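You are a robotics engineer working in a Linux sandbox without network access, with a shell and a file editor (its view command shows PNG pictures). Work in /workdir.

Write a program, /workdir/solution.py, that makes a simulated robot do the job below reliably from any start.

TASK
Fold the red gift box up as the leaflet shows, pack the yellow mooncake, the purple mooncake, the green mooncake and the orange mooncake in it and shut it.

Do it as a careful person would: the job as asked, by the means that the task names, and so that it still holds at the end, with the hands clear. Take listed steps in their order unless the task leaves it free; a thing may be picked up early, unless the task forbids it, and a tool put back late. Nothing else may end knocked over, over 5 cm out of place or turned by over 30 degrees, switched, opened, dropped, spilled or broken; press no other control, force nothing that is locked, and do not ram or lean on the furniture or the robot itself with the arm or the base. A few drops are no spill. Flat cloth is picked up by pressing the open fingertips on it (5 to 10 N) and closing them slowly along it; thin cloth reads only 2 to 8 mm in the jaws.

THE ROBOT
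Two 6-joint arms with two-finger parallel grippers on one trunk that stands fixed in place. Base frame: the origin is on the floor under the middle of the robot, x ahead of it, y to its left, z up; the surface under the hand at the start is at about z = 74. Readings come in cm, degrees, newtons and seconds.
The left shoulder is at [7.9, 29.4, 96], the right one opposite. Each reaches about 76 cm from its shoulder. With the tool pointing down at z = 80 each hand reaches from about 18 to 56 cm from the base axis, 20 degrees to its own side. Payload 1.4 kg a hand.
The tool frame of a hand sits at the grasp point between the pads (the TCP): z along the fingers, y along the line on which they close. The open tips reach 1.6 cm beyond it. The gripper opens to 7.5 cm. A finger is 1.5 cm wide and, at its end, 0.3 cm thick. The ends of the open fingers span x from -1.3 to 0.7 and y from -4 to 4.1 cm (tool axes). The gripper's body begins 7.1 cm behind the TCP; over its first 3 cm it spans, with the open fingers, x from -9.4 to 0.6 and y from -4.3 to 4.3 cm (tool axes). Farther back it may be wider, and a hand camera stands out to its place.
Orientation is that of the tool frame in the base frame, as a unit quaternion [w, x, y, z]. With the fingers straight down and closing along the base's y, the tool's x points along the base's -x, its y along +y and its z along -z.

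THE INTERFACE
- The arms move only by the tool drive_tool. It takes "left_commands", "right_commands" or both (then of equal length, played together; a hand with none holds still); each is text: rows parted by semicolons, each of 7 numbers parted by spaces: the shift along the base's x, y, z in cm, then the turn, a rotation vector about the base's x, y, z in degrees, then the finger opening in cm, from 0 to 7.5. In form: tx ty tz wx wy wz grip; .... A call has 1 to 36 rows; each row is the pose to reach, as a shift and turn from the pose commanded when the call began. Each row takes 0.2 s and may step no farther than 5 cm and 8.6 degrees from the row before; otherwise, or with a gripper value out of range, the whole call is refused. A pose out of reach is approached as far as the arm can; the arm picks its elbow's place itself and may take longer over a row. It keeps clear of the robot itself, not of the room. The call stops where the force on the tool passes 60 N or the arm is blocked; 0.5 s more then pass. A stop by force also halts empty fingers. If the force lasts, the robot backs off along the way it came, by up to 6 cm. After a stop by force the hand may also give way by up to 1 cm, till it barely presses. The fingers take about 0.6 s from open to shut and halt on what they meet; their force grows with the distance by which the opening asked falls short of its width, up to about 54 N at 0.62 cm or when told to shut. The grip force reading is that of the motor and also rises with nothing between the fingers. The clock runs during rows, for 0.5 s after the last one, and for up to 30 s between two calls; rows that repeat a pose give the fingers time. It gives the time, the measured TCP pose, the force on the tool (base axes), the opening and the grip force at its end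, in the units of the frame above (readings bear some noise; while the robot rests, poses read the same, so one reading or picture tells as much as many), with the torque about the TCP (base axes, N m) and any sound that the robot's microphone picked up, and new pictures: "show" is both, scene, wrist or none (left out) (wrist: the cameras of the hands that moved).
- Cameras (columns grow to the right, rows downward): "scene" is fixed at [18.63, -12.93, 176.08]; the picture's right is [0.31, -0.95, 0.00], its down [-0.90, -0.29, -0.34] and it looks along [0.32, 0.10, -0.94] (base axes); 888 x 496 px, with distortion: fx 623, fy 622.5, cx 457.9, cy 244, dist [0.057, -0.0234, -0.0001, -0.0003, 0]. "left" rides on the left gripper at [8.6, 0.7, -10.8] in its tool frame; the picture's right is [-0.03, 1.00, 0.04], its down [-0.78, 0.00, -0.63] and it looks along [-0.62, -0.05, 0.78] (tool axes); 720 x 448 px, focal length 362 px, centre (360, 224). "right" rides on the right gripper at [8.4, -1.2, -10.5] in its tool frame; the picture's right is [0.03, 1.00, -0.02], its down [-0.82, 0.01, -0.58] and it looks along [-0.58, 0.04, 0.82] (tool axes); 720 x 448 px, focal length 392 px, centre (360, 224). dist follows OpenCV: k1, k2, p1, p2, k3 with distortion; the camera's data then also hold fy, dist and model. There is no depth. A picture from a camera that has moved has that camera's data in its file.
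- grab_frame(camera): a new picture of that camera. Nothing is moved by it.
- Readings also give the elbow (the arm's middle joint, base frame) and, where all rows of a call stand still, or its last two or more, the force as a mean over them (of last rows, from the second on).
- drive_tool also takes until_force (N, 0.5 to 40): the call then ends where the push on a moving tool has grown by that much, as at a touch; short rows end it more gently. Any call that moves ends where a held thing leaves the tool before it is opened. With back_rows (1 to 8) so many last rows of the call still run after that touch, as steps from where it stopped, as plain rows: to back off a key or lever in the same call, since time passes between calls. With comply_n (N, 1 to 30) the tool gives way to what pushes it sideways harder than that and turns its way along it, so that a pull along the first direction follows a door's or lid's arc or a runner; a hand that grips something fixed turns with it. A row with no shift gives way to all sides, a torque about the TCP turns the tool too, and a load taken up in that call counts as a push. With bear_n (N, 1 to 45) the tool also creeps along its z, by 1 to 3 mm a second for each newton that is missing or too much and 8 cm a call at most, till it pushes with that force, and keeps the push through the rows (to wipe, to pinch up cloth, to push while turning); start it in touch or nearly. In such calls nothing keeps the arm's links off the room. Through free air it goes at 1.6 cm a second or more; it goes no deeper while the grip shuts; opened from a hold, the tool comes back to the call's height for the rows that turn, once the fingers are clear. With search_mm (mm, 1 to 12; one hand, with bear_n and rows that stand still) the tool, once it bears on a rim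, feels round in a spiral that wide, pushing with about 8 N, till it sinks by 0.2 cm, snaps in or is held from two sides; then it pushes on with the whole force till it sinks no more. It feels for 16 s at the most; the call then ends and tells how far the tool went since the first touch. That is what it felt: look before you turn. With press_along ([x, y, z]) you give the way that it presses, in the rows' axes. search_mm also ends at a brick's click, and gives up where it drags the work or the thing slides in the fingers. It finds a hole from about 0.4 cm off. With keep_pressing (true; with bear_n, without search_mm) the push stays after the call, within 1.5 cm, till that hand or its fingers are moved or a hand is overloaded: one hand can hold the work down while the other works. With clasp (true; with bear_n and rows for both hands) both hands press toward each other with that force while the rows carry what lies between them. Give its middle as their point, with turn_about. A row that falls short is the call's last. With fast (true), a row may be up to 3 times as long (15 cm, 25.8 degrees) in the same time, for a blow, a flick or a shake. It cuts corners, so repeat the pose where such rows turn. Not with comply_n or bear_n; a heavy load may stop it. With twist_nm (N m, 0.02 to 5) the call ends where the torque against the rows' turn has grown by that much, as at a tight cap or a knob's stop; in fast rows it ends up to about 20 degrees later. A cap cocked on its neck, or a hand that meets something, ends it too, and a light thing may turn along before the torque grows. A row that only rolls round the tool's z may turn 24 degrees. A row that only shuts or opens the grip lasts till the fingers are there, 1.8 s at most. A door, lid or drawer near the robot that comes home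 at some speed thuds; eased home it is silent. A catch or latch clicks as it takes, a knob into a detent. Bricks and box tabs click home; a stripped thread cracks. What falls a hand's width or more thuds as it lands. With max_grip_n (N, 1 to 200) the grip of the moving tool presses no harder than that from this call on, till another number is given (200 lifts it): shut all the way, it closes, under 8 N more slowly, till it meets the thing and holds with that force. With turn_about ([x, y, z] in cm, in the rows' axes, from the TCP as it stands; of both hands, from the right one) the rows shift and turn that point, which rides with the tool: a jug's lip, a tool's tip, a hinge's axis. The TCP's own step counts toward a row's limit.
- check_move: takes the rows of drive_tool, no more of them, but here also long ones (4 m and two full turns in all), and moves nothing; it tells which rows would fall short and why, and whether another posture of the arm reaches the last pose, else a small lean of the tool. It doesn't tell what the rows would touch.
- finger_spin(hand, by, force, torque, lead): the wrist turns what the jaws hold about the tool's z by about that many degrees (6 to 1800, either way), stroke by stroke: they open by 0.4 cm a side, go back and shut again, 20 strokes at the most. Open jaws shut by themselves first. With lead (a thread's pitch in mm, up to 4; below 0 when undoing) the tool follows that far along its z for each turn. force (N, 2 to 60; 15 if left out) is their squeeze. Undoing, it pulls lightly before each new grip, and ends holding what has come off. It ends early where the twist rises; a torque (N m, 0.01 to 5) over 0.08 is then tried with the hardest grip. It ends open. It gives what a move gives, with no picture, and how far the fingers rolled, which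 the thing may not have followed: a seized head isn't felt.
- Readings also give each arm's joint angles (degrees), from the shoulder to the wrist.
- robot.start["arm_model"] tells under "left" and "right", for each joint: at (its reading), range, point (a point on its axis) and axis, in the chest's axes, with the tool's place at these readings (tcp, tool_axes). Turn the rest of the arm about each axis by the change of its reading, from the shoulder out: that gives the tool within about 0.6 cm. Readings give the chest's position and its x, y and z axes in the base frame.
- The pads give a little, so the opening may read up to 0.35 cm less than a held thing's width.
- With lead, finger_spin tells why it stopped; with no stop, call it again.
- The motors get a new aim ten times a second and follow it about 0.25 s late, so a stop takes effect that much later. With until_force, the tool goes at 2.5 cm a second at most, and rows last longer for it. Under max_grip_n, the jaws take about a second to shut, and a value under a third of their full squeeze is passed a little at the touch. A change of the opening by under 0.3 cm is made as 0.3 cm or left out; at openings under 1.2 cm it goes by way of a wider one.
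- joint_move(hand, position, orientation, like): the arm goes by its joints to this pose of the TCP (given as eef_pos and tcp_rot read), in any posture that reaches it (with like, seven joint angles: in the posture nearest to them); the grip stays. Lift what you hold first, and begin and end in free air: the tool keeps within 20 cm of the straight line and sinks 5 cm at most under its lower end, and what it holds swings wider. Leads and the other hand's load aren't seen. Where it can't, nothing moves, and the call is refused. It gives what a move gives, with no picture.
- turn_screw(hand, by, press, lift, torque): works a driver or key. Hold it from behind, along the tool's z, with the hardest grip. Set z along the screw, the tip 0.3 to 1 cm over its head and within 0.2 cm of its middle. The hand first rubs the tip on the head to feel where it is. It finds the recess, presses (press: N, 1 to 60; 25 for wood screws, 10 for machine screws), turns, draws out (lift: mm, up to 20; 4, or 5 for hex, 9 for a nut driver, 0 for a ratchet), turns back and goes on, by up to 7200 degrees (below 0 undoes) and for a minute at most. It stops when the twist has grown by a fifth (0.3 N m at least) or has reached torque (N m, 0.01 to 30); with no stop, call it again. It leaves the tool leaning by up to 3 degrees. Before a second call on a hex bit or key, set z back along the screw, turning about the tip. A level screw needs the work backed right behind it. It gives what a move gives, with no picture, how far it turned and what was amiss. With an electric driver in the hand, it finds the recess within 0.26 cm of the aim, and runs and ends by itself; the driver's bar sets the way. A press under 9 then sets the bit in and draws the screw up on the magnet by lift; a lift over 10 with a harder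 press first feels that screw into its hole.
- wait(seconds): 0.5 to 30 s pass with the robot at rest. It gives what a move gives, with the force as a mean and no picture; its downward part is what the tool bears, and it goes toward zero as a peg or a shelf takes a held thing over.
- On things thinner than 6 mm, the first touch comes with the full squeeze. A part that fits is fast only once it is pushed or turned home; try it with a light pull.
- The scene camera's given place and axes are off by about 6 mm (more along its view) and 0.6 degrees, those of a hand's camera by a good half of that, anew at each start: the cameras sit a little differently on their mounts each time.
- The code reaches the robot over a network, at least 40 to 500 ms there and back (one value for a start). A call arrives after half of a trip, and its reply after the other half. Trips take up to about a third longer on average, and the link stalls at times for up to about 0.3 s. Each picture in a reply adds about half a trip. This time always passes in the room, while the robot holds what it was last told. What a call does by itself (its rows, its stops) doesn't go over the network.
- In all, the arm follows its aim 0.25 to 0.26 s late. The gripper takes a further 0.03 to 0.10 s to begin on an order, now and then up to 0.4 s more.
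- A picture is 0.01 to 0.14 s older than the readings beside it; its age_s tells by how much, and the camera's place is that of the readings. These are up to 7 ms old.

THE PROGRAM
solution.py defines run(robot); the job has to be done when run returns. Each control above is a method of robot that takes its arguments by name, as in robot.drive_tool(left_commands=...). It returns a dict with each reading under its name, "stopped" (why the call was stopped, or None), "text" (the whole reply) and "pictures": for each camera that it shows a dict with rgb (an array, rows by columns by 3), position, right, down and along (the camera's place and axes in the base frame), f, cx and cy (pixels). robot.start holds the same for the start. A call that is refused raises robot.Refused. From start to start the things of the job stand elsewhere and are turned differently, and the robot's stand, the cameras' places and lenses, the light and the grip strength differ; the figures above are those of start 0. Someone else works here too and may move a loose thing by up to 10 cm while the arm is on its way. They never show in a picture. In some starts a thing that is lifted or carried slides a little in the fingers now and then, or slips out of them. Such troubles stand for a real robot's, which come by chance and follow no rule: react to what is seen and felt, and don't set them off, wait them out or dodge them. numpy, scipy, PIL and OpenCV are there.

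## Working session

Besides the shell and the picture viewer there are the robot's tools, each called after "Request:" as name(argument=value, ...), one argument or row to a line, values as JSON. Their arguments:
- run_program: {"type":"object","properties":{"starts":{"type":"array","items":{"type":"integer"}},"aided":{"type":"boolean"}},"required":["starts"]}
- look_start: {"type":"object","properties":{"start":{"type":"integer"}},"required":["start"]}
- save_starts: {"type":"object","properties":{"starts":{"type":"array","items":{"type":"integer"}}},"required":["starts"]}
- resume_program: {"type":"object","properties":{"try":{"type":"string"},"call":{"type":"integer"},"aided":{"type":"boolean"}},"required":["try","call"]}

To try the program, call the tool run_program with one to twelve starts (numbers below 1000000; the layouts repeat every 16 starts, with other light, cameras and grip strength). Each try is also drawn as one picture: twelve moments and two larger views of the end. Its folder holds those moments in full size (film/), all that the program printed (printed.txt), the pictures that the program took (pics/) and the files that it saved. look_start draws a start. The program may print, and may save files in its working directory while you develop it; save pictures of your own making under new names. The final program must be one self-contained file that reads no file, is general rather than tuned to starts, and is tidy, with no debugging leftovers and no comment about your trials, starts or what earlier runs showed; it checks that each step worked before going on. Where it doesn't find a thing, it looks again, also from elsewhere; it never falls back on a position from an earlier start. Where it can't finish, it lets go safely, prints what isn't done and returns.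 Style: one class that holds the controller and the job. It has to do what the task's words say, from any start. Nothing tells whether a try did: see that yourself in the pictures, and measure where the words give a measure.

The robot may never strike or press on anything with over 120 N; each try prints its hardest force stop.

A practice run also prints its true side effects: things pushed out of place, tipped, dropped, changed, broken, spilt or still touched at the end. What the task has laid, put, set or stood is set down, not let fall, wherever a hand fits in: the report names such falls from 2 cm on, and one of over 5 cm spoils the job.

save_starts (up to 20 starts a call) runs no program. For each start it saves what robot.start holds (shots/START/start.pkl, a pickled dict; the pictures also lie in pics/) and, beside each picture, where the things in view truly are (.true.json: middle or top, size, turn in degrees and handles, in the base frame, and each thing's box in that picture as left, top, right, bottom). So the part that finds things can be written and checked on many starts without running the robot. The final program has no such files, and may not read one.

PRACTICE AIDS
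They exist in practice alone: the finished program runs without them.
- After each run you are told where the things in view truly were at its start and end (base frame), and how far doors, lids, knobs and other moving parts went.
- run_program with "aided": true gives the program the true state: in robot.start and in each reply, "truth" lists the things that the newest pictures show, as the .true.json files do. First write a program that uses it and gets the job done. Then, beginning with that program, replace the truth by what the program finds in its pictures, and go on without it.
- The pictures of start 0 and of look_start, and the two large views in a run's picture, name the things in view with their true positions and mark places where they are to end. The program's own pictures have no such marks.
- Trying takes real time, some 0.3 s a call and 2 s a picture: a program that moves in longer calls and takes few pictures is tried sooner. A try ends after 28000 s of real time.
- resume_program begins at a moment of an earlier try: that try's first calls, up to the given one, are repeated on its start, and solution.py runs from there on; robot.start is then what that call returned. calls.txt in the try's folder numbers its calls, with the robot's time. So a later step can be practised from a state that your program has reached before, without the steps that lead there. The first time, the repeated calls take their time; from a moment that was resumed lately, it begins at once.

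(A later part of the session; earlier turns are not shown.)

Request:
run_program(
  starts=[8,24,80,83,84,85,89,90,91,92,93,95],
  aided=true,
)

```text
start 8: the program ran to its end; ended at 1455 s after 727 calls; force stops 0; side effects: none; picture: runs/141_start8/film.png
truly, at the start (base frame, cm): red gift box middle [23.3, -22.5, 73.8], turned -130.0 degrees; yellow mooncake middle [29.8, 1.9, 74.9], turned -100.0 degrees; red gift box inside top [23.6, -22.8, 74.0], turned -130.0 degrees; green mooncake middle [49.8, -13.6, 74.9], turned 99.0 degrees; orange mooncake middle [4.3, -59.7, 74.9], turned 1.0 degrees; red gift box lid middle [37.7, -34.8, 73.8], turned to -0.0 degrees (shut 90.0, open 0.0); red gift box left front ear middle [24.1, -7.0, 73.8], turned to -0.0 degrees (shut 90.0, open 0.0); red gift box right lid wing middle [30.7, -43.3, 73.8], turned to 0.0 degrees (shut 90.0, open 0.0); red gift box tuck flap middle [44.6, -40.6, 73.8], turned to -0.0 degrees (shut 90.0, open 0.0); red gift box left wall top middle [33.9, -9.9, 73.8], turned to 0.0 degrees (shut 90.0, open 0.0); red gift box back wall middle [30.6, -28.7, 73.8], turned to -0.0 degrees (shut 90.0, open 0.0); red gift box left inner wall middle [36.2, -7.3, 73.8], turned to 0.0 degrees (shut 90.0, open 0.0); red gift box left outer wall middle [31.7, -12.6, 73.8], turned to 0.0 degrees (shut 90.0, open 0.0); red gift box right back ear middle [22.5, -38.0, 73.8], turned to 0.0 degrees (shut 90.0, open 0.0); leaflet middle [54.3, -49.0, 86.9], turned -127.0 degrees; red gift box left lid wing middle [45.0, -26.4, 73.8], turned to 0.0 degrees (shut 90.0, open 0.0)
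truly, at the end (base frame, cm): red gift box middle [38.5, -14.3, 73.8], turned -96.0 degrees; yellow mooncake middle [5.8, -71.3, 74.9], turned 88.0 degrees; red gift box inside top [38.9, -14.3, 74.0], turned -96.0 degrees; purple mooncake middle [23.3, -68.0, 74.9], turned -157.0 degrees; green mooncake middle [15.2, -78.5, 74.9], turned 7.0 degrees; orange mooncake middle [4.3, -59.7, 74.9], turned 1.0 degrees; red gift box right lid wing middle [44.2, -26.0, 86.5], turned to 5.6 degrees (shut 90.0, open 0.0); red gift box right wall top middle [37.5, -23.7, 80.2], turned to 79.7 degrees (shut 90.0, open 0.0); red gift box right inner wall middle [37.5, -23.3, 77.1], turned to 99.5 degrees (shut 90.0, open 0.0); red gift box right outer wall middle [37.4, -24.1, 77.0], turned to 89.6 degrees (shut 90.0, open 0.0); red gift box right front ear middle [33.8, -23.3, 77.0], turned to 89.5 degrees (shut 90.0, open 0.0); red gift box lid middle [45.6, -15.0, 86.3], turned to -1.0 degrees (shut 90.0, open 0.0); red gift box right back ear middle [41.1, -24.1, 77.0], turned to 89.5 degrees (shut 90.0, open 0.0); red gift box tuck flap middle [46.2, -15.1, 95.3], turned to 0.1 degrees (shut 90.0, open 0.0); red gift box front wall middle [31.9, -13.6, 76.9], turned to 86.8 degrees (shut 90.0, open 0.0); red gift box back wall middle [45.0, -14.9, 77.0], turned to 87.0 degrees (shut 90.0, open 0.0)
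truly, parts that move: red gift box lid turns from 90 (shut) to 0 (open) degrees: -0 at the start, -8.4 to 0.5 on the way, -1 at the end; red gift box left front ear turns from 90 (shut) to 0 (open) degrees: -0 at the start, -2.3 to 151.7 on the way, 88.7 at the end; red gift box right lid wing turns from 90 (shut) to 0 (open) degrees: 0 at the start, -3 to 47.5 on the way, 5.6 at the end; red gift box tuck flap turns from 90 (shut) to 0 (open) degrees: -0 at the start, -0 to 0.1 on the way, 0.1 at the end; red gift box left wall top turns from 90 (shut) to 0 (open) degrees: 0 at the start, 0 to 56.7 on the way, 28.5 at the end; red gift box back wall turns from 90 (shut) to 0 (open) degrees: -0 at the start, -0 to 112.7 on the way, 87 at the end; red gift box left inner wall turns from 90 (shut) to 0 (open) degrees: 0 at the start, -0.2 to 137.5 on the way, 76.5 at the end; red gift box left outer wall turns from 90 (shut) to 0 (open) degrees: 0 at the start, -0.1 to 90.5 on the way, 51.8 at the end
In trying to fold the back wall, the right hand was stopped: stopped in row 5 (right hand): the arm was blocked; the commanded pose is now the measured one.
In trying to lock the left wall, the right hand was stopped: row 1 (row 1: the arm would meet the robot's body; short by 3.4 cm and 7.0 degrees).
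In trying to lock the left wall, the right hand has no free way.
In trying to lock the left wall, the right hand has no free way.

start 24: the program ran to its end; ended at 1214 s after 591 calls; force stops 0; side effects: none; picture: runs/141_start24/film.png
truly, at the start (base frame, cm): red gift box middle [23.3, -22.5, 73.8], turned -130.0 degrees; yellow mooncake middle [29.8, 1.9, 74.9], turned -100.0 degrees; red gift box inside top [23.6, -22.8, 74.0], turned -130.0 degrees; purple mooncake middle [9.1, -51.0, 74.9], turned -94.0 degrees; green mooncake middle [49.8, -13.6, 74.9], turned 99.0 degrees; orange mooncake middle [4.3, -59.7, 74.9], turned 1.0 degrees; red gift box left front ear middle [24.1, -7.0, 73.8], turned to -0.0 degrees (shut 90.0, open 0.0); red gift box left outer wall middle [31.7, -12.6, 73.8], turned to 0.0 degrees (shut 90.0, open 0.0); red gift box left wall top middle [33.9, -9.9, 73.8], turned to 0.0 degrees (shut 90.0, open 0.0); red gift box left inner wall middle [36.2, -7.3, 73.8], turned to 0.0 degrees (shut 90.0, open 0.0); red gift box right lid wing middle [30.7, -43.3, 73.8], turned to 0.0 degrees (shut 90.0, open 0.0); red gift box front wall middle [16.0, -16.3, 73.8], turned to 0.0 degrees (shut 90.0, open 0.0); red gift box right back ear middle [22.5, -38.0, 73.8], turned to 0.0 degrees (shut 90.0, open 0.0); red gift box lid middle [37.7, -34.8, 73.8], turned to -0.0 degrees (shut 90.0, open 0.0); red gift box back wall middle [30.6, -28.7, 73.8], turned to -0.0 degrees (shut 90.0, open 0.0); red gift box left back ear middle [38.5, -19.2, 73.8], turned to 0.0 degrees (shut 90.0, open 0.0)
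truly, at the end (base frame, cm): red gift box middle [42.7, 5.4, 78.4], turned -88.0 degrees; yellow mooncake middle [27.5, -67.1, 74.9], turned 119.0 degrees; purple mooncake middle [14.1, -71.3, 74.9], turned -171.0 degrees; green mooncake middle [18.0, -62.6, 74.9], turned 19.0 degrees; orange mooncake middle [4.3, -59.7, 74.9], turned 1.0 degrees; red gift box left front ear middle [42.0, 15.2, 83.9], turned to 83.0 degrees (shut 90.0, open 0.0); red gift box front wall middle [40.0, 5.3, 85.6], turned to 79.0 degrees (shut 90.0, open 0.0); red gift box right front ear middle [42.6, -4.4, 83.9], turned to 85.7 degrees (shut 90.0, open 0.0); red gift box left outer wall middle [42.2, 18.4, 78.5], turned to 0.2 degrees (shut 90.0, open 0.0); red gift box left wall top middle [42.2, 21.8, 78.5], turned to 1.5 degrees (shut 90.0, open 0.0); red gift box right wall top middle [46.5, -9.1, 81.6], turned to 1.2 degrees (shut 90.0, open 0.0); red gift box right inner wall middle [48.8, -10.3, 83.8], turned to 25.0 degrees (shut 90.0, open 0.0); red gift box left inner wall middle [43.1, 24.9, 79.6], turned to 27.3 degrees (shut 90.0, open 0.0); red gift box right outer wall middle [44.6, -6.7, 79.9], turned to 44.1 degrees (shut 90.0, open 0.0); red gift box left back ear middle [49.8, 15.3, 76.8], turned to 85.2 degrees (shut 90.0, open 0.0); red gift box right back ear middle [50.4, -4.1, 76.7], turned to 86.1 degrees (shut 90.0, open 0.0)
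truly, parts that move: red gift box left front ear turns from 90 (shut) to 0 (open) degrees: -0 at the start, -2.1 to 147 on the way, 83 at the end; red gift box left outer wall turns from 90 (shut) to 0 (open) degrees: 0 at the start, -0.1 to 5.1 on the way, 0.2 at the end; red gift box left wall top turns from 90 (shut) to 0 (open) degrees: 0 at the start, 0 to 5 on the way, 1.5 at the end; red gift box left inner wall turns from 90 (shut) to 0 (open) degrees: 0 at the start, 0 to 54.2 on the way, 27.3 at the end; red gift box right lid wing turns from 90 (shut) to 0 (open) degrees: 0 at the start, 0 to 49.1 on the way, 25.3 at the end; red gift box front wall turns from 90 (shut) to 0 (open) degrees: 0 at the start, -1.6 to 134.5 on the way, 79 at the end; red gift box right back ear turns from 90 (shut) to 0 (open) degrees: 0 at the start, 0 to 148.2 on the way, 86.1 at the end; red gift box lid turns from 90 (shut) to 0 (open) degrees: -0 at the start, -8.4 to 1.7 on the way, -0.7 at the end
In trying to move the orange mooncake aside, the orange mooncake cannot be picked up.
In trying to lock the right wall, the box is not to be made out.
In trying to lock the right wall, the box is not to be made out.
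In trying to lock the right wall, the box is not to be made out.
In trying to lock the right wall, the box is not to be made out.

start 80: the program ran to its end; ended at 841 s after 489 calls; force stops 0; side effects: moon lotus broken; moon red bean broken; yellow mooncake was let fall 3 cm into its place; picture: runs/141_start80/film.png
truly, at the start (base frame, cm): red gift box middle [41.1, 4.8, 74.2], turned -88.0 degrees; yellow mooncake middle [48.2, 31.4, 75.2], turned -49.0 degrees; red gift box inside top [41.5, 4.8, 74.3], turned -88.0 degrees; purple mooncake middle [59.1, -26.0, 75.2], turned -62.0 degrees; green mooncake middle [50.7, 41.9, 75.2], turned 158.0 degrees; orange mooncake middle [30.7, -20.9, 75.2], turned 83.0 degrees; red gift box right front ear middle [32.0, -7.8, 74.2], turned to -0.0 degrees (shut 90.0, open 0.0); red gift box right outer wall middle [41.5, -8.2, 74.2], turned to 0.0 degrees (shut 90.0, open 0.0); red gift box right wall top middle [41.6, -11.7, 74.2], turned to 0.0 degrees (shut 90.0, open 0.0); red gift box right inner wall middle [41.7, -15.1, 74.2], turned to 0.0 degrees (shut 90.0, open 0.0); red gift box front wall middle [31.6, 4.5, 74.2], turned to 0.0 degrees (shut 90.0, open 0.0); red gift box left front ear middle [31.3, 16.9, 74.2], turned to -0.0 degrees (shut 90.0, open 0.0); red gift box left wall top middle [40.6, 21.3, 74.2], turned to 0.0 degrees (shut 90.0, open 0.0); red gift box left inner wall middle [40.5, 24.7, 74.2], turned to 0.0 degrees (shut 90.0, open 0.0); red gift box left outer wall middle [40.7, 17.8, 74.2], turned to 0.0 degrees (shut 90.0, open 0.0); red gift box right back ear middle [50.9, -7.3, 74.2], turned to 0.0 degrees (shut 90.0, open 0.0)
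truly, at the end (base frame, cm): red gift box middle [40.5, 4.3, 74.2], turned -85.0 degrees; yellow mooncake middle [46.1, 31.4, 75.2], turned -72.0 degrees; red gift box inside top [40.9, 4.3, 74.3], turned -85.0 degrees; purple mooncake middle [47.9, -34.4, 75.2], turned -96.0 degrees; green mooncake middle [50.7, 41.9, 75.2], turned 158.0 degrees; orange mooncake middle [30.7, -20.9, 75.2], turned 83.0 degrees; red gift box left outer wall middle [39.5, 17.2, 74.2], turned to 0.2 degrees (shut 90.0, open 0.0); red gift box left back ear middle [48.9, 17.4, 74.2], turned to 0.0 degrees (shut 90.0, open 0.0); red gift box left wall top middle [39.2, 20.7, 74.2], turned to 0.0 degrees (shut 90.0, open 0.0); red gift box back wall middle [50.1, 5.1, 74.2], turned to -0.0 degrees (shut 90.0, open 0.0); red gift box left inner wall middle [38.9, 24.1, 74.2], turned to 0.0 degrees (shut 90.0, open 0.0); red gift box left front ear middle [30.1, 15.8, 74.2], turned to 0.0 degrees (shut 90.0, open 0.0); red gift box right front ear middle [32.1, -8.8, 74.2], turned to 0.0 degrees (shut 90.0, open 0.0); red gift box left lid wing middle [58.6, 16.9, 74.2], turned to 0.0 degrees (shut 90.0, open 0.0); red gift box front wall middle [31.0, 3.5, 74.2], turned to 0.0 degrees (shut 90.0, open 0.0); red gift box lid middle [59.4, 5.8, 74.2], turned to 0.0 degrees (shut 90.0, open 0.0)
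truly, parts that move: red gift box right front ear turns from 90 (shut) to 0 (open) degrees: -0 at the start, -0 to -0 on the way, 0 at the end; red gift box right outer wall turns from 90 (shut) to 0 (open) degrees: 0 at the start, 0 to 0 on the way, 0 at the end; red gift box right wall top turns from 90 (shut) to 0 (open) degrees: 0 at the start, 0 to 0 on the way, -0 at the end; red gift box right inner wall turns from 90 (shut) to 0 (open) degrees: 0 at the start, 0 to 0 on the way, -0 at the end; red gift box front wall turns from 90 (shut) to 0 (open) degrees: 0 at the start, 0 to 0 on the way, 0 at the end; red gift box left front ear turns from 90 (shut) to 0 (open) degrees: -0 at the start, -0 to -0 on the way, 0 at the end; red gift box left wall top turns from 90 (shut) to 0 (open) degrees: 0 at the start, 0 to 0 on the way, 0 at the end; red gift box left inner wall turns from 90 (shut) to 0 (open) degrees: 0 at the start, 0 to 0 on the way, 0 at the end
In trying to move the yellow mooncake aside, the yellow mooncake cannot be picked up.
In trying to move the yellow mooncake aside, the yellow mooncake cannot be picked up.
In trying to move the yellow mooncake aside, the yellow mooncake cannot be picked up.
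In trying to move the yellow mooncake aside, the yellow mooncake cannot be picked up.

start 83: the program ran to its end; ended at 1436 s after 877 calls; force stops 0; side effects: none; picture: runs/141_start83/film.png
truly, at the start (base frame, cm): red gift box middle [41.1, -5.2, 75.0], turned -87.0 degrees; yellow mooncake middle [69.1, 21.0, 76.2], turned -87.0 degrees; red gift box inside top [41.5, -5.2, 75.2], turned -87.0 degrees; purple mooncake middle [35.0, -37.3, 76.2], turned 88.0 degrees; green mooncake middle [35.6, 38.4, 76.2], turned 167.0 degrees; orange mooncake middle [59.6, -29.0, 76.2], turned 36.0 degrees; red gift box right front ear middle [32.4, -18.1, 75.0], turned to -0.0 degrees (shut 90.0, open 0.0); red gift box left front ear middle [30.9, 6.6, 75.0], turned to -0.0 degrees (shut 90.0, open 0.0); red gift box front wall middle [31.6, -5.7, 75.0], turned to 0.0 degrees (shut 90.0, open 0.0); red gift box left wall top middle [40.1, 11.3, 75.0], turned to 0.0 degrees (shut 90.0, open 0.0); red gift box left inner wall middle [39.9, 14.7, 75.0], turned to 0.0 degrees (shut 90.0, open 0.0); red gift box left outer wall middle [40.3, 7.8, 75.0], turned to 0.0 degrees (shut 90.0, open 0.0); red gift box right outer wall middle [41.9, -18.2, 75.0], turned to 0.0 degrees (shut 90.0, open 0.0); red gift box right wall top middle [42.1, -21.6, 75.0], turned to 0.0 degrees (shut 90.0, open 0.0); red gift box right inner wall middle [42.3, -25.1, 75.0], turned to 0.0 degrees (shut 90.0, open 0.0); red gift box left back ear middle [49.8, 7.7, 75.0], turned to 0.0 degrees (shut 90.0, open 0.0)
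truly, at the end (base frame, cm): red gift box middle [46.3, -0.9, 75.0], turned -88.0 degrees; red gift box right wall top middle [46.7, -10.4, 81.3], turned to 93.7 degrees (shut 90.0, open 0.0); red gift box left wall top middle [45.9, 8.6, 81.3], turned to 91.7 degrees (shut 90.0, open 0.0); red gift box right outer wall middle [46.7, -10.7, 78.2], turned to 89.6 degrees (shut 90.0, open 0.0); red gift box right inner wall middle [46.7, -10.0, 78.2], turned to 85.7 degrees (shut 90.0, open 0.0); red gift box right lid wing middle [46.7, -9.4, 78.7], turned to 93.1 degrees (shut 90.0, open 0.0); red gift box left outer wall middle [45.9, 9.0, 78.2], turned to 89.6 degrees (shut 90.0, open 0.0); red gift box left inner wall middle [45.9, 8.3, 78.2], turned to 87.6 degrees (shut 90.0, open 0.0); red gift box left lid wing middle [46.0, 7.7, 78.7], turned to 93.8 degrees (shut 90.0, open 0.0); red gift box front wall middle [39.9, -1.1, 78.2], turned to 89.4 degrees (shut 90.0, open 0.0); red gift box tuck flap middle [40.2, -1.1, 78.1], turned to 88.1 degrees (shut 90.0, open 0.0); red gift box lid middle [46.4, -0.9, 81.1], turned to 91.4 degrees (shut 90.0, open 0.0); red gift box back wall middle [52.6, -0.6, 78.2], turned to 90.7 degrees (shut 90.0, open 0.0)
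truly, parts that move: red gift box right front ear turns from 90 (shut) to 0 (open) degrees: -0 at the start, -3.1 to 149.4 on the way, 89.6 at the end; red gift box left front ear turns from 90 (shut) to 0 (open) degrees: -0 at the start, -3.4 to 158.3 on the way, 89.6 at the end; red gift box front wall turns from 90 (shut) to 0 (open) degrees: 0 at the start, -1.6 to 136.8 on the way, 89.4 at the end; red gift box left wall top turns from 90 (shut) to 0 (open) degrees: 0 at the start, 0 to 95 on the way, 91.7 at the end; red gift box left inner wall turns from 90 (shut) to 0 (open) degrees: 0 at the start, 0 to 137.7 on the way, 87.6 at the end; red gift box left outer wall turns from 90 (shut) to 0 (open) degrees: 0 at the start, -0.1 to 90.5 on the way, 89.6 at the end; red gift box right outer wall turns from 90 (shut) to 0 (open) degrees: 0 at the start, -0.1 to 91.7 on the way, 89.6 at the end; red gift box right wall top turns from 90 (shut) to 0 (open) degrees: 0 at the start, -0.1 to 94.9 on the way, 93.7 at the end

start 84: the program ran to its end; ended at 1454 s after 889 calls; force stops 0; side effects: none; picture: runs/141_start84/film.png
truly, at the start (base frame, cm): red gift box middle [37.2, 1.9, 73.3], turned -87.0 degrees; yellow mooncake middle [52.5, 18.7, 74.3], turned -144.0 degrees; red gift box inside top [37.6, 1.9, 73.4], turned -87.0 degrees; purple mooncake middle [40.0, -32.6, 74.3], turned 38.0 degrees; green mooncake middle [28.5, -21.5, 74.3], turned 18.0 degrees; orange mooncake middle [44.8, 35.9, 74.3], turned -119.0 degrees; red gift box left wall top middle [36.5, 18.3, 73.3], turned to 0.0 degrees (shut 90.0, open 0.0); red gift box left inner wall middle [36.3, 21.8, 73.3], turned to 0.0 degrees (shut 90.0,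 open 0.0); red gift box left outer wall middle [36.6, 14.9, 73.3], turned to 0.0 degrees (shut 90.0, open 0.0); red gift box left front ear middle [27.3, 13.8, 73.3], turned to -0.0 degrees (shut 90.0, open 0.0); red gift box left back ear middle [46.1, 14.7, 73.3], turned to 0.0 degrees (shut 90.0, open 0.0); red gift box right front ear middle [28.4, -10.9, 73.3], turned to -0.0 degrees (shut 90.0, open 0.0); red gift box right wall top middle [38.0, -14.6, 73.3], turned to 0.0 degrees (shut 90.0, open 0.0); red gift box right outer wall middle [37.8, -11.1, 73.3], turned to 0.0 degrees (shut 90.0, open 0.0); red gift box right inner wall middle [38.2, -18.0, 73.3], turned to 0.0 degrees (shut 90.0, open 0.0); red gift box front wall middle [27.7, 1.4, 73.3], turned to 0.0 degrees (shut 90.0, open 0.0)
truly, at the end (base frame, cm): red gift box middle [44.2, 1.7, 73.3], turned -90.0 degrees; yellow mooncake middle [47.8, 5.2, 74.6], turned -180.0 degrees; red gift box inside top [44.6, 1.7, 73.4], turned -90.0 degrees; purple mooncake middle [42.5, -1.6, 74.6], turned 0.0 degrees; green mooncake middle [47.8, -1.7, 74.6], turned 90.0 degrees; orange mooncake middle [42.5, 5.2, 74.6], turned -180.0 degrees; red gift box left wall top middle [44.2, 11.2, 79.5], turned to 93.7 degrees (shut 90.0, open 0.0); red gift box left outer wall middle [44.2, 11.6, 76.4], turned to 89.6 degrees (shut 90.0, open 0.0); red gift box left inner wall middle [44.2, 10.8, 76.4], turned to 85.6 degrees (shut 90.0, open 0.0); red gift box left lid wing middle [44.2, 10.0, 77.0], turned to 100.5 degrees (shut 90.0, open 0.0); red gift box right wall top middle [44.3, -7.8, 79.6], turned to 90.6 degrees (shut 90.0, open 0.0); red gift box right front ear middle [40.7, -7.8, 76.3], turned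 to 89.6 degrees (shut 90.0, open 0.0); red gift box right outer wall middle [44.3, -8.2, 76.4], turned to 89.6 degrees (shut 90.0, open 0.0); red gift box right inner wall middle [44.3, -7.4, 76.5], turned to 88.7 degrees (shut 90.0, open 0.0); red gift box right lid wing middle [44.3, -6.6, 77.0], turned to 99.8 degrees (shut 90.0, open 0.0); red gift box lid middle [44.3, 1.7, 79.3], turned to 91.5 degrees (shut 90.0, open 0.0)
truly, parts that move: red gift box left wall top turns from 90 (shut) to 0 (open) degrees: 0 at the start, 0 to 94.9 on the way, 93.7 at the end; red gift box left inner wall turns from 90 (shut) to 0 (open) degrees: 0 at the start, -0.1 to 130.2 on the way, 85.6 at the end; red gift box left outer wall turns from 90 (shut) to 0 (open) degrees: 0 at the start, -0.1 to 91.9 on the way, 89.6 at the end; red gift box left front ear turns from 90 (shut) to 0 (open) degrees: -0 at the start, -2.4 to 148 on the way, 89.6 at the end; red gift box left back ear turns from 90 (shut) to 0 (open) degrees: 0 at the start, 0 to 150.3 on the way, 89.6 at the end; red gift box right front ear turns from 90 (shut) to 0 (open) degrees: -0 at the start, -3 to 153.6 on the way, 89.6 at the end; red gift box right wall top turns from 90 (shut) to 0 (open) degrees: 0 at the start, -0.5 to 95 on the way, 90.6 at the end; red gift box right outer wall turns from 90 (shut) to 0 (open) degrees: 0 at the start, -0.1 to 90.5 on the way, 89.6 at the end

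start 85: the program ran to its end; ended at 1586 s after 870 calls; force stops 0; side effects: none; picture: runs/141_start85/film.png
truly, at the start (base frame, cm): red gift box middle [32.4, -5.8, 75.0], turned -108.0 degrees; yellow mooncake middle [38.5, 33.1, 76.0], turned -167.0 degrees; red gift box inside top [32.7, -5.9, 75.1], turned -108.0 degrees; purple mooncake middle [34.0, -49.9, 76.0], turned 70.0 degrees; green mooncake middle [47.4, -32.9, 76.0], turned -75.0 degrees; orange mooncake middle [50.1, 15.8, 76.0], turned 141.0 degrees; red gift box left outer wall middle [36.4, 6.5, 75.0], turned to 0.0 degrees (shut 90.0, open 0.0); red gift box left front ear middle [27.2, 8.9, 75.0], turned to -0.0 degrees (shut 90.0, open 0.0); red gift box left wall top middle [37.5, 9.9, 75.0], turned to 0.0 degrees (shut 90.0, open 0.0); red gift box left inner wall middle [38.5, 13.1, 75.0], turned to 0.0 degrees (shut 90.0, open 0.0); red gift box right back ear middle [37.5, -20.5, 75.0], turned to 0.0 degrees (shut 90.0, open 0.0); red gift box right wall top middle [27.2, -21.5, 75.0], turned to 0.0 degrees (shut 90.0, open 0.0); red gift box left back ear middle [45.1, 3.0, 75.0], turned to 0.0 degrees (shut 90.0, open 0.0); red gift box right outer wall middle [28.3, -18.2, 75.0], turned to 0.0 degrees (shut 90.0, open 0.0); red gift box right inner wall middle [26.2, -24.7, 75.0], turned to 0.0 degrees (shut 90.0, open 0.0); red gift box front wall middle [23.3, -2.9, 75.0], turned to 0.0 degrees (shut 90.0, open 0.0)
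truly, at the end (base frame, cm): red gift box right wall top middle [46.5, -9.8, 81.2], turned to 93.9 degrees (shut 90.0, open 0.0); red gift box left wall top middle [46.9, 9.3, 81.3], turned to 86.6 degrees (shut 90.0, open 0.0); red gift box right outer wall middle [46.4, -10.1, 78.1], turned to 89.6 degrees (shut 90.0, open 0.0); red gift box right inner wall middle [46.5, -9.4, 78.1], turned to 85.4 degrees (shut 90.0, open 0.0); red gift box right lid wing middle [46.5, -8.6, 78.7], turned to 98.7 degrees (shut 90.0, open 0.0); red gift box left outer wall middle [46.9, 9.6, 78.1], turned to 89.6 degrees (shut 90.0, open 0.0); red gift box left inner wall middle [46.9, 8.9, 78.2], turned to 92.7 degrees (shut 90.0, open 0.0); red gift box left lid wing middle [46.9, 8.2, 78.7], turned to 96.1 degrees (shut 90.0, open 0.0); red gift box front wall middle [40.2, -0.1, 78.1], turned to 89.3 degrees (shut 90.0, open 0.0); red gift box tuck flap middle [40.5, -0.1, 78.0], turned to 88.2 degrees (shut 90.0, open 0.0); red gift box lid middle [46.7, -0.3, 81.0], turned to 91.4 degrees (shut 90.0, open 0.0); red gift box back wall middle [53.0, -0.4, 78.1], turned to 90.7 degrees (shut 90.0, open 0.0)
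truly, parts that move: red gift box left outer wall turns from 90 (shut) to 0 (open) degrees: 0 at the start, -0.1 to 92.1 on the way, 89.6 at the end; red gift box left front ear turns from 90 (shut) to 0 (open) degrees: -0 at the start, -2.8 to 146.9 on the way, 89.6 at the end; red gift box left wall top turns from 90 (shut) to 0 (open) degrees: 0 at the start, 0 to 90.7 on the way, 86.6 at the end; red gift box left inner wall turns from 90 (shut) to 0 (open) degrees: 0 at the start, 0 to 129.6 on the way, 92.7 at the end; red gift box right back ear turns from 90 (shut) to 0 (open) degrees: 0 at the start, 0 to 148.5 on the way, 89.6 at the end; red gift box right wall top turns from 90 (shut) to 0 (open) degrees: 0 at the start, 0 to 95.1 on the way, 93.9 at the end; red gift box left back ear turns from 90 (shut) to 0 (open) degrees: 0 at the start, 0 to 152.5 on the way, 89.6 at the end; red gift box right outer wall turns from 90 (shut) to 0 (open) degrees: 0 at the start, -0.1 to 90.5 on the way, 89.6 at the end

start 89: the program ran to its end; ended at 1686 s after 914 calls; force stops 0; side effects: none; picture: runs/141_start89/film.png
truly, at the start (base frame, cm): red gift box middle [34.4, 10.7, 73.5], turned -80.0 degrees; yellow mooncake middle [30.8, 46.2, 74.5], turned -71.0 degrees; red gift box inside top [34.8, 10.7, 73.6], turned -80.0 degrees; purple mooncake middle [57.3, -25.2, 74.5], turned -88.0 degrees; green mooncake middle [23.1, 39.9, 74.5], turned 102.0 degrees; orange mooncake middle [49.3, -12.5, 74.5], turned -6.0 degrees; red gift box left outer wall middle [32.0, 23.5, 73.5], turned to 0.0 degrees (shut 90.0, open 0.0); red gift box left wall top middle [31.4, 26.9, 73.5], turned to 0.0 degrees (shut 90.0, open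 0.0); red gift box left inner wall middle [30.8, 30.3, 73.5], turned to 0.0 degrees (shut 90.0, open 0.0); red gift box left front ear middle [22.9, 21.1, 73.5], turned to -0.0 degrees (shut 90.0, open 0.0); red gift box left back ear middle [41.4, 24.5, 73.5], turned to 0.0 degrees (shut 90.0, open 0.0); red gift box front wall middle [25.0, 8.9, 73.5], turned to 0.0 degrees (shut 90.0, open 0.0); red gift box back wall middle [43.8, 12.4, 73.5], turned to -0.0 degrees (shut 90.0, open 0.0); red gift box left lid wing middle [51.2, 25.0, 73.5], turned to 0.0 degrees (shut 90.0, open 0.0); red gift box lid middle [53.0, 14.1, 73.5], turned to -0.0 degrees (shut 90.0, open 0.0); red gift box right outer wall middle [36.7, -2.1, 73.5], turned to 0.0 degrees (shut 90.0, open 0.0)
truly, at the end (base frame, cm): red gift box left wall top middle [46.4, 9.3, 79.8], turned to 88.4 degrees (shut 90.0, open 0.0); red gift box right wall top middle [46.2, -9.8, 79.7], turned to 93.6 degrees (shut 90.0, open 0.0); red gift box left front ear middle [42.8, 9.3, 76.5], turned to 89.6 degrees (shut 90.0, open 0.0); red gift box left outer wall middle [46.4, 9.6, 76.6], turned to 89.6 degrees (shut 90.0, open 0.0); red gift box right outer wall middle [46.2, -10.1, 76.6], turned to 89.6 degrees (shut 90.0, open 0.0); red gift box left inner wall middle [46.4, 8.9, 76.7], turned to 91.0 degrees (shut 90.0, open 0.0); red gift box left lid wing middle [46.4, 8.1, 77.2], turned to 98.1 degrees (shut 90.0, open 0.0); red gift box right inner wall middle [46.3, -9.4, 76.6], turned to 85.7 degrees (shut 90.0, open 0.0); red gift box right lid wing middle [46.3, -8.6, 77.2], turned to 98.3 degrees (shut 90.0, open 0.0); red gift box front wall middle [39.9, -0.2, 76.6], turned to 89.4 degrees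 (shut 90.0, open 0.0); red gift box tuck flap middle [40.2, -0.2, 76.5], turned to 88.1 degrees (shut 90.0, open 0.0); red gift box lid middle [46.4, -0.2, 79.5], turned to 91.5 degrees (shut 90.0, open 0.0)
truly, parts that move: red gift box left outer wall turns from 90 (shut) to 0 (open) degrees: 0 at the start, -0.1 to 91.3 on the way, 89.6 at the end; red gift box left wall top turns from 90 (shut) to 0 (open) degrees: 0 at the start, -0.4 to 92.2 on the way, 88.4 at the end; red gift box left inner wall turns from 90 (shut) to 0 (open) degrees: 0 at the start, 0 to 133.6 on the way, 91 at the end; red gift box left front ear turns from 90 (shut) to 0 (open) degrees: -0 at the start, -3 to 147.4 on the way, 89.6 at the end; red gift box left back ear turns from 90 (shut) to 0 (open) degrees: 0 at the start, 0 to 150.8 on the way, 89.6 at the end; red gift box front wall turns from 90 (shut) to 0 (open) degrees: 0 at the start, -1.5 to 136.8 on the way, 89.4 at the end; red gift box back wall turns from 90 (shut) to 0 (open) degrees: -0 at the start, -0 to 120.3 on the way, 90.6 at the end; red gift box left lid wing turns from 90 (shut) to 0 (open) degrees: 0 at the start, 0 to 164.5 on the way, 98.1 at the end

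start 90: the program ran to its end; ended at 1519 s after 909 calls; force stops 0; side effects: none; picture: runs/141_start90/film.png
truly, at the start (base frame, cm): red gift box middle [39.6, -2.0, 74.6], turned -65.0 degrees; yellow mooncake middle [38.3, -30.8, 75.6], turned -17.0 degrees; red gift box inside top [40.0, -1.8, 74.7], turned -65.0 degrees; purple mooncake middle [59.1, -28.3, 75.6], turned -82.0 degrees; green mooncake middle [42.0, 27.1, 75.6], turned 94.0 degrees; orange mooncake middle [51.6, 26.7, 75.6], turned -147.0 degrees; red gift box right front ear middle [36.3, -17.2, 74.6], turned to -0.0 degrees (shut 90.0, open 0.0); red gift box front wall middle [31.0, -6.0, 74.6], turned to 0.0 degrees (shut 90.0, open 0.0); red gift box right outer wall middle [45.2, -13.7, 74.6], turned to 0.0 degrees (shut 90.0, open 0.0); red gift box right wall top middle [46.6, -16.9, 74.6], turned to 0.0 degrees (shut 90.0, open 0.0); red gift box left front ear middle [25.9, 5.2, 74.6], turned to -0.0 degrees (shut 90.0, open 0.0); red gift box right inner wall middle [48.1, -20.0, 74.6], turned to 0.0 degrees (shut 90.0, open 0.0); red gift box left outer wall middle [34.1, 9.8, 74.6], turned to 0.0 degrees (shut 90.0, open 0.0); red gift box right back ear middle [53.4, -9.2, 74.6], turned to 0.0 degrees (shut 90.0, open 0.0); red gift box back wall middle [48.3, 2.1, 74.6], turned to -0.0 degrees (shut 90.0, open 0.0); red gift box left wall top middle [32.6, 13.0, 74.6], turned to 0.0 degrees (shut 90.0, open 0.0)
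truly, at the end (base frame, cm): red gift box middle [45.4, -0.1, 74.6], turned -90.0 degrees; yellow mooncake middle [43.7, -3.4, 75.9], turned -90.0 degrees; red gift box inside top [45.8, -0.1, 74.7], turned -90.0 degrees; purple mooncake middle [48.9, -3.5, 75.9], turned -90.0 degrees; green mooncake middle [48.9, 3.3, 75.9], turned 90.0 degrees; orange mooncake middle [43.7, 3.2, 75.9], turned -180.0 degrees; red gift box left wall top middle [45.4, 9.5, 80.9], turned to 83.9 degrees (shut 90.0, open 0.0); red gift box right wall top middle [45.4, -9.6, 80.9], turned to 92.0 degrees (shut 90.0, open 0.0); red gift box left outer wall middle [45.4, 9.8, 77.8], turned to 89.6 degrees (shut 90.0, open 0.0); red gift box left inner wall middle [45.4, 9.1, 77.9], turned to 95.4 degrees (shut 90.0, open 0.0); red gift box left lid wing middle [45.4, 8.3, 78.3], turned to 97.5 degrees (shut 90.0, open 0.0); red gift box right outer wall middle [45.4, -9.9, 77.8], turned to 89.6 degrees (shut 90.0, open 0.0); red gift box right inner wall middle [45.4, -9.2, 77.8], turned to 87.4 degrees (shut 90.0, open 0.0); red gift box right lid wing middle [45.4, -8.5, 78.3], turned to 96.6 degrees (shut 90.0, open 0.0); red gift box front wall middle [38.9, -0.1, 77.7], turned to 89.4 degrees (shut 90.0, open 0.0); red gift box lid middle [45.4, -0.1, 80.7], turned to 91.2 degrees (shut 90.0, open 0.0)
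truly, parts that move: red gift box right front ear turns from 90 (shut) to 0 (open) degrees: -0 at the start, -2.7 to 153 on the way, 89.6 at the end; red gift box front wall turns from 90 (shut) to 0 (open) degrees: 0 at the start, 0 to 135.9 on the way, 89.4 at the end; red gift box right outer wall turns from 90 (shut) to 0 (open) degrees: 0 at the start, -0.2 to 90.5 on the way, 89.6 at the end; red gift box right wall top turns from 90 (shut) to 0 (open) degrees: 0 at the start, 0 to 95 on the way, 92 at the end; red gift box left front ear turns from 90 (shut) to 0 (open) degrees: -0 at the start, -1.9 to 146.9 on the way, 89.6 at the end; red gift box right inner wall turns from 90 (shut) to 0 (open) degrees: 0 at the start, 0 to 140.5 on the way, 87.4 at the end; red gift box left outer wall turns from 90 (shut) to 0 (open) degrees: 0 at the start, -0.1 to 91.3 on the way, 89.6 at the end; red gift box right back ear turns from 90 (shut) to 0 (open) degrees: 0 at the start, 0 to 144.9 on the way, 89.6 at the end

start 91: the program ran to its end; ended at 1590 s after 915 calls; force stops 0; side effects: none; picture: runs/141_start91/film.png
truly, at the start (base frame, cm): red gift box middle [45.4, 11.4, 74.9], turned -70.0 degrees; yellow mooncake middle [41.2, 40.2, 75.9], turned -82.0 degrees; red gift box inside top [45.8, 11.5, 75.0], turned -70.0 degrees; purple mooncake middle [48.7, -27.0, 75.9], turned -24.0 degrees; green mooncake middle [58.0, 44.9, 75.9], turned 175.0 degrees; orange mooncake middle [48.0, -18.7, 75.9], turned -123.0 degrees; red gift box left inner wall middle [38.6, 30.1, 74.9], turned to 0.0 degrees (shut 90.0, open 0.0); red gift box left wall top middle [39.8, 26.8, 74.9], turned to 0.0 degrees (shut 90.0, open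 0.0); red gift box left front ear middle [32.3, 19.7, 74.9], turned to -0.0 degrees (shut 90.0, open 0.0); red gift box left outer wall middle [41.0, 23.6, 74.9], turned to 0.0 degrees (shut 90.0, open 0.0); door middle [-13.5, 74.3, 100.6], turned to 0.0 degrees (shut 0.0, open 100.0); red gift box left back ear middle [50.0, 26.2, 74.9], turned to 0.0 degrees (shut 90.0, open 0.0); red gift box right front ear middle [40.8, -3.5, 74.9], turned to -0.0 degrees (shut 90.0, open 0.0)
truly, at the end (base frame, cm): red gift box middle [44.8, 1.5, 74.9], turned -90.0 degrees; yellow mooncake middle [43.0, 4.9, 76.2], turned -90.0 degrees; red gift box inside top [45.2, 1.5, 75.0], turned -90.0 degrees; purple mooncake middle [43.0, -1.9, 76.2], turned -90.0 degrees; green mooncake middle [48.3, 5.3, 76.2], turned 90.0 degrees; orange mooncake middle [48.3, -1.0, 76.2], turned -90.0 degrees; red gift box left wall top middle [44.8, 11.0, 81.1], turned to 93.7 degrees (shut 90.0, open 0.0); red gift box left outer wall middle [44.8, 11.4, 78.0], turned to 89.6 degrees (shut 90.0, open 0.0); red gift box left inner wall middle [44.8, 10.7, 78.0], turned to 85.7 degrees (shut 90.0, open 0.0); red gift box left lid wing middle [44.8, 9.9, 78.6], turned to 96.9 degrees (shut 90.0, open 0.0); red gift box right wall top middle [44.9, -8.0, 81.2], turned to 89.7 degrees (shut 90.0, open 0.0); red gift box right outer wall middle [44.9, -8.3, 78.0], turned to 89.6 degrees (shut 90.0, open 0.0); red gift box right inner wall middle [44.9, -7.6, 78.1], turned to 89.6 degrees (shut 90.0, open 0.0); red gift box right lid wing middle [44.9, -6.8, 78.6], turned to 98.5 degrees (shut 90.0, open 0.0); red gift box front wall middle [38.4, 1.5, 78.0], turned to 89.6 degrees (shut 90.0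, open 0.0); red gift box lid middle [44.9, 1.5, 80.9], turned to 91.4 degrees (shut 90.0, open 0.0)
truly, parts that move: red gift box left inner wall turns from 90 (shut) to 0 (open) degrees: 0 at the start, 0 to 130.7 on the way, 85.7 at the end; red gift box left wall top turns from 90 (shut) to 0 (open) degrees: 0 at the start, 0 to 94.8 on the way, 93.7 at the end; red gift box left front ear turns from 90 (shut) to 0 (open) degrees: -0 at the start, -1.5 to 149 on the way, 89.6 at the end; red gift box left outer wall turns from 90 (shut) to 0 (open) degrees: 0 at the start, -0.1 to 91.5 on the way, 89.6 at the end; door turns from 0 (shut) to 100 (open) degrees: 0 at the start, 0 to 0 on the way, 0 at the end; red gift box left back ear turns from 90 (shut) to 0 (open) degrees: 0 at the start, 0 to 145.3 on the way, 89.6 at the end; red gift box right front ear turns from 90 (shut) to 0 (open) degrees: -0 at the start, -2.5 to 152.3 on the way, 89.6 at the end; red gift box right inner wall turns from 90 (shut) to 0 (open) degrees: 0 at the start, 0 to 138.1 on the way, 89.6 at the end

start 92: the program ran to its end; ended at 1466 s after 892 calls; force stops 0; side effects: none; picture: runs/141_start92/film.png
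truly, at the start (base frame, cm): red gift box middle [38.4, -12.4, 73.5], turned -102.0 degrees; yellow mooncake middle [43.1, -43.5, 74.6], turned -4.0 degrees; red gift box inside top [38.8, -12.4, 73.7], turned -102.0 degrees; purple mooncake middle [56.1, -36.7, 74.6], turned 115.0 degrees; green mooncake middle [43.2, 21.2, 74.6], turned 161.0 degrees; orange mooncake middle [50.8, 20.9, 74.6], turned 80.0 degrees; red gift box right outer wall middle [35.8, -25.1, 73.5], turned to 0.0 degrees (shut 90.0, open 0.0); red gift box left front ear middle [31.6, 1.6, 73.5], turned to -0.0 degrees (shut 90.0, open 0.0); red gift box right front ear middle [26.7, -22.6, 73.5], turned to -0.0 degrees (shut 90.0, open 0.0); red gift box right wall top middle [35.1, -28.5, 73.5], turned to 0.0 degrees (shut 90.0, open 0.0); red gift box right inner wall middle [34.4, -31.9, 73.5], turned to 0.0 degrees (shut 90.0, open 0.0); red gift box front wall middle [29.0, -10.5, 73.5], turned to 0.0 degrees (shut 90.0, open 0.0); red gift box right back ear middle [45.1, -26.4, 73.5], turned to 0.0 degrees (shut 90.0, open 0.0); red gift box left outer wall middle [41.0, 0.4, 73.5], turned to 0.0 degrees (shut 90.0, open 0.0); red gift box left wall top middle [41.7, 3.8, 73.5], turned to 0.0 degrees (shut 90.0, open 0.0); red gift box left inner wall middle [42.4, 7.2, 73.5], turned to 0.0 degrees (shut 90.0, open 0.0)
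truly, at the end (base frame, cm): red gift box right wall top middle [47.0, -9.7, 79.8], turned to 93.7 degrees (shut 90.0, open 0.0); red gift box left wall top middle [47.1, 9.4, 79.8], turned to 90.0 degrees (shut 90.0, open 0.0); red gift box right outer wall middle [47.0, -10.0, 76.7], turned to 89.6 degrees (shut 90.0, open 0.0); red gift box left outer wall middle [47.1, 9.7, 76.7], turned to 89.6 degrees (shut 90.0, open 0.0); red gift box right inner wall middle [47.0, -9.3, 76.7], turned to 85.6 degrees (shut 90.0, open 0.0); red gift box left inner wall middle [47.1, 9.0, 76.7], turned to 89.3 degrees (shut 90.0, open 0.0); red gift box right lid wing middle [47.0, -8.5, 77.3], turned to 97.7 degrees (shut 90.0, open 0.0); red gift box left lid wing middle [47.1, 8.2, 77.3], turned to 99.0 degrees (shut 90.0, open 0.0); red gift box front wall middle [40.6, -0.1, 76.6], turned to 89.4 degrees (shut 90.0, open 0.0); red gift box tuck flap middle [40.9, -0.1, 76.5], turned to 88.3 degrees (shut 90.0, open 0.0); red gift box lid middle [47.1, -0.1, 79.6], turned to 91.2 degrees (shut 90.0, open 0.0)
truly, parts that move: red gift box right outer wall turns from 90 (shut) to 0 (open) degrees: 0 at the start, -0.1 to 91.5 on the way, 89.6 at the end; red gift box left front ear turns from 90 (shut) to 0 (open) degrees: -0 at the start, -3.3 to 148.9 on the way, 89.6 at the end; red gift box right front ear turns from 90 (shut) to 0 (open) degrees: -0 at the start, -2.8 to 148.4 on the way, 89.6 at the end; red gift box right wall top turns from 90 (shut) to 0 (open) degrees: 0 at the start, 0 to 95 on the way, 93.7 at the end; red gift box right inner wall turns from 90 (shut) to 0 (open) degrees: 0 at the start, -0.2 to 130.9 on the way, 85.6 at the end; red gift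 box front wall turns from 90 (shut) to 0 (open) degrees: 0 at the start, 0 to 136.6 on the way, 89.4 at the end; red gift box right back ear turns from 90 (shut) to 0 (open) degrees: 0 at the start, 0 to 148.7 on the way, 89.6 at the end; red gift box left outer wall turns from 90 (shut) to 0 (open) degrees: 0 at the start, -0.1 to 90.5 on the way, 89.6 at the end

start 93: the program ran to its end; ended at 2102 s after 1273 calls; force stops 0; side effects: moon lotus broken; moon date broken; orange mooncake was let fall 4 cm into its place; picture: runs/141_start93/film.png
truly, at the start (base frame, cm): red gift box middle [31.5, 10.6, 75.1], turned -76.0 degrees; yellow mooncake middle [36.3, -15.9, 76.2], turned 18.0 degrees; red gift box inside top [31.9, 10.7, 75.2], turned -76.0 degrees; purple mooncake middle [47.4, 48.1, 76.2], turned 107.0 degrees; green mooncake middle [48.5, -11.9, 76.2], turned 15.0 degrees; orange mooncake middle [40.7, 34.5, 76.2], turned 62.0 degrees; red gift box right front ear middle [25.3, -3.6, 75.1], turned to -0.0 degrees (shut 90.0, open 0.0); red gift box left wall top middle [27.6, 26.6, 75.1], turned to 0.0 degrees (shut 90.0, open 0.0); red gift box left inner wall middle [26.8, 30.0, 75.1], turned to 0.0 degrees (shut 90.0, open 0.0); red gift box left outer wall middle [28.4, 23.3, 75.1], turned to 0.0 degrees (shut 90.0, open 0.0); red gift box right outer wall middle [34.6, -2.0, 75.1], turned to 0.0 degrees (shut 90.0, open 0.0); red gift box right wall top middle [35.5, -5.4, 75.1], turned to 0.0 degrees (shut 90.0, open 0.0); red gift box left back ear middle [37.7, 24.9, 75.1], turned to 0.0 degrees (shut 90.0, open 0.0); red gift box left front ear middle [19.4, 20.4, 75.1], turned to -0.0 degrees (shut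 90.0, open 0.0); red gift box front wall middle [22.3, 8.4, 75.1], turned to 0.0 degrees (shut 90.0, open 0.0); red gift box right inner wall middle [36.3, -8.7, 75.1], turned to 0.0 degrees (shut 90.0, open 0.0)
truly, at the end (base frame, cm): red gift box middle [45.3, -2.3, 75.1], turned -91.0 degrees; yellow mooncake middle [48.8, -5.9, 76.5], turned -3.0 degrees; red gift box inside top [45.7, -2.3, 75.2], turned -91.0 degrees; purple mooncake middle [48.9, 0.9, 76.5], turned 90.0 degrees; green mooncake middle [38.0, -39.5, 76.2], turned -17.0 degrees; orange mooncake middle [24.0, 61.7, 76.2], turned 42.0 degrees; red gift box right wall top middle [45.1, -11.8, 81.4], turned to 91.5 degrees (shut 90.0, open 0.0); red gift box right lid wing middle [51.5, -13.5, 87.8], turned to 8.2 degrees (shut 90.0, open 0.0); red gift box right outer wall middle [45.1, -12.2, 78.2], turned to 89.6 degrees (shut 90.0, open 0.0); red gift box right inner wall middle [45.2, -11.4, 78.3], turned to 87.8 degrees (shut 90.0, open 0.0); red gift box lid middle [52.0, -2.4, 87.6], turned to -0.9 degrees (shut 90.0, open 0.0); red gift box front wall middle [38.9, -2.2, 78.2], turned to 89.2 degrees (shut 90.0, open 0.0); red gift box back wall middle [51.8, -2.4, 78.2], turned to 89.2 degrees (shut 90.0, open 0.0); red gift box tuck flap middle [52.3, -2.4, 96.6], turned to 0.1 degrees (shut 90.0, open 0.0); red gift box left wall top middle [45.5, 7.2, 81.4], turned to 92.3 degrees (shut 90.0, open 0.0); red gift box left front ear middle [42.0, 7.3, 78.1], turned to 89.6 degrees (shut 90.0, open 0.0)
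truly, parts that move: red gift box right front ear turns from 90 (shut) to 0 (open) degrees: -0 at the start, -2 to 145.5 on the way, 89.6 at the end; red gift box left wall top turns from 90 (shut) to 0 (open) degrees: 0 at the start, -0.1 to 95 on the way, 92.3 at the end; red gift box left inner wall turns from 90 (shut) to 0 (open) degrees: 0 at the start, 0 to 139.7 on the way, 87.1 at the end; red gift box left outer wall turns from 90 (shut) to 0 (open) degrees: 0 at the start, -0.1 to 90.5 on the way, 89.6 at the end; red gift box right outer wall turns from 90 (shut) to 0 (open) degrees: 0 at the start, -0.5 to 92.1 on the way, 89.6 at the end; red gift box right wall top turns from 90 (shut) to 0 (open) degrees: 0 at the start, -0.4 to 94.9 on the way, 91.5 at the end; red gift box left back ear turns from 90 (shut) to 0 (open) degrees: 0 at the start, 0 to 150 on the way, 89.6 at the end; red gift box left front ear turns from 90 (shut) to 0 (open) degrees: -0 at the start, -3 to 151.6 on the way, 89.6 at the end
In trying to pack the yellow mooncake, the yellow mooncake cannot be picked up.
In trying to pack the yellow mooncake, the yellow mooncake cannot be picked up.
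In trying to pack the yellow mooncake, the yellow mooncake cannot be picked up.
In trying to pack the yellow mooncake, the yellow mooncake cannot be picked up.
In trying to pack the yellow mooncake, the yellow mooncake is not to be found.

start 95: the program ran to its end; ended at 1615 s after 867 calls; force stops 0; side effects: none; picture: runs/141_start95/film.png
truly, at the start (base frame, cm): red gift box middle [32.3, -4.9, 74.7], turned -95.0 degrees; yellow mooncake middle [27.4, 21.7, 75.8], turned -37.0 degrees; red gift box inside top [32.7, -4.9, 74.9], turned -95.0 degrees; purple mooncake middle [33.2, -45.2, 75.8], turned 109.0 degrees; green mooncake middle [44.3, -34.9, 75.8], turned -54.0 degrees; orange mooncake middle [39.5, 28.2, 75.8], turned 42.0 degrees; red gift box right inner wall middle [30.6, -24.7, 74.7], turned to 0.0 degrees (shut 90.0, open 0.0); red gift box left outer wall middle [33.5, 8.1, 74.7], turned to 0.0 degrees (shut 90.0, open 0.0); red gift box left wall top middle [33.8, 11.6, 74.7], turned to 0.0 degrees (shut 90.0, open 0.0); red gift box right wall top middle [30.9, -21.3, 74.7], turned to 0.0 degrees (shut 90.0, open 0.0); red gift box left inner wall middle [34.1, 15.0, 74.7], turned to 0.0 degrees (shut 90.0, open 0.0); red gift box right outer wall middle [31.2, -17.8, 74.7], turned to 0.0 degrees (shut 90.0, open 0.0); red gift box left front ear middle [24.1, 8.3, 74.7], turned to -0.0 degrees (shut 90.0, open 0.0); red gift box left back ear middle [42.8, 6.6, 74.7], turned to 0.0 degrees (shut 90.0, open 0.0); red gift box right back ear middle [40.6, -18.0, 74.7], turned to 0.0 degrees (shut 90.0, open 0.0); red gift box right front ear middle [21.9, -16.3, 74.7], turned to -0.0 degrees (shut 90.0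, open 0.0)
truly, at the end (base frame, cm): red gift box middle [46.8, 0.6, 74.7], turned -87.0 degrees; red gift box left wall top middle [46.3, 10.1, 81.1], turned to 85.3 degrees (shut 90.0, open 0.0); red gift box left outer wall middle [46.3, 10.4, 77.9], turned to 89.6 degrees (shut 90.0, open 0.0); red gift box right wall top middle [47.2, -8.9, 81.0], turned to 93.7 degrees (shut 90.0, open 0.0); red gift box left inner wall middle [46.3, 9.7, 78.0], turned to 94.1 degrees (shut 90.0, open 0.0); red gift box left lid wing middle [46.4, 8.9, 78.5], turned to 98.2 degrees (shut 90.0, open 0.0); red gift box right outer wall middle [47.2, -9.3, 77.9], turned to 89.6 degrees (shut 90.0, open 0.0); red gift box right inner wall middle [47.2, -8.6, 77.9], turned to 85.7 degrees (shut 90.0, open 0.0); red gift box right lid wing middle [47.2, -7.7, 78.5], turned to 99.3 degrees (shut 90.0, open 0.0); red gift box front wall middle [40.3, 0.3, 77.8], turned to 89.4 degrees (shut 90.0, open 0.0); red gift box lid middle [46.9, 0.6, 80.8], turned to 91.5 degrees (shut 90.0, open 0.0); red gift box tuck flap middle [40.7, 0.3, 77.7], turned to 88.1 degrees (shut 90.0, open 0.0); red gift box back wall middle [53.1, 0.9, 77.9], turned to 90.6 degrees (shut 90.0, open 0.0)
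truly, parts that move: red gift box right inner wall turns from 90 (shut) to 0 (open) degrees: 0 at the start, 0 to 138.7 on the way, 85.7 at the end; red gift box left outer wall turns from 90 (shut) to 0 (open) degrees: 0 at the start, -1 to 92.1 on the way, 89.6 at the end; red gift box left wall top turns from 90 (shut) to 0 (open) degrees: 0 at the start, -0.2 to 90.2 on the way, 85.3 at the end; red gift box right wall top turns from 90 (shut) to 0 (open) degrees: 0 at the start, 0 to 95 on the way, 93.7 at the end; red gift box left inner wall turns from 90 (shut) to 0 (open) degrees: 0 at the start, -0.2 to 128.4 on the way, 94.1 at the end; red gift box right outer wall turns from 90 (shut) to 0 (open) degrees: 0 at the start, -0.1 to 90.5 on the way, 89.6 at the end; red gift box left front ear turns from 90 (shut) to 0 (open) degrees: -0 at the start, -2.6 to 147.6 on the way, 89.6 at the end; red gift box left back ear turns from 90 (shut) to 0 (open) degrees: 0 at the start, 0 to 150.7 on the way, 89.9 at the end
```

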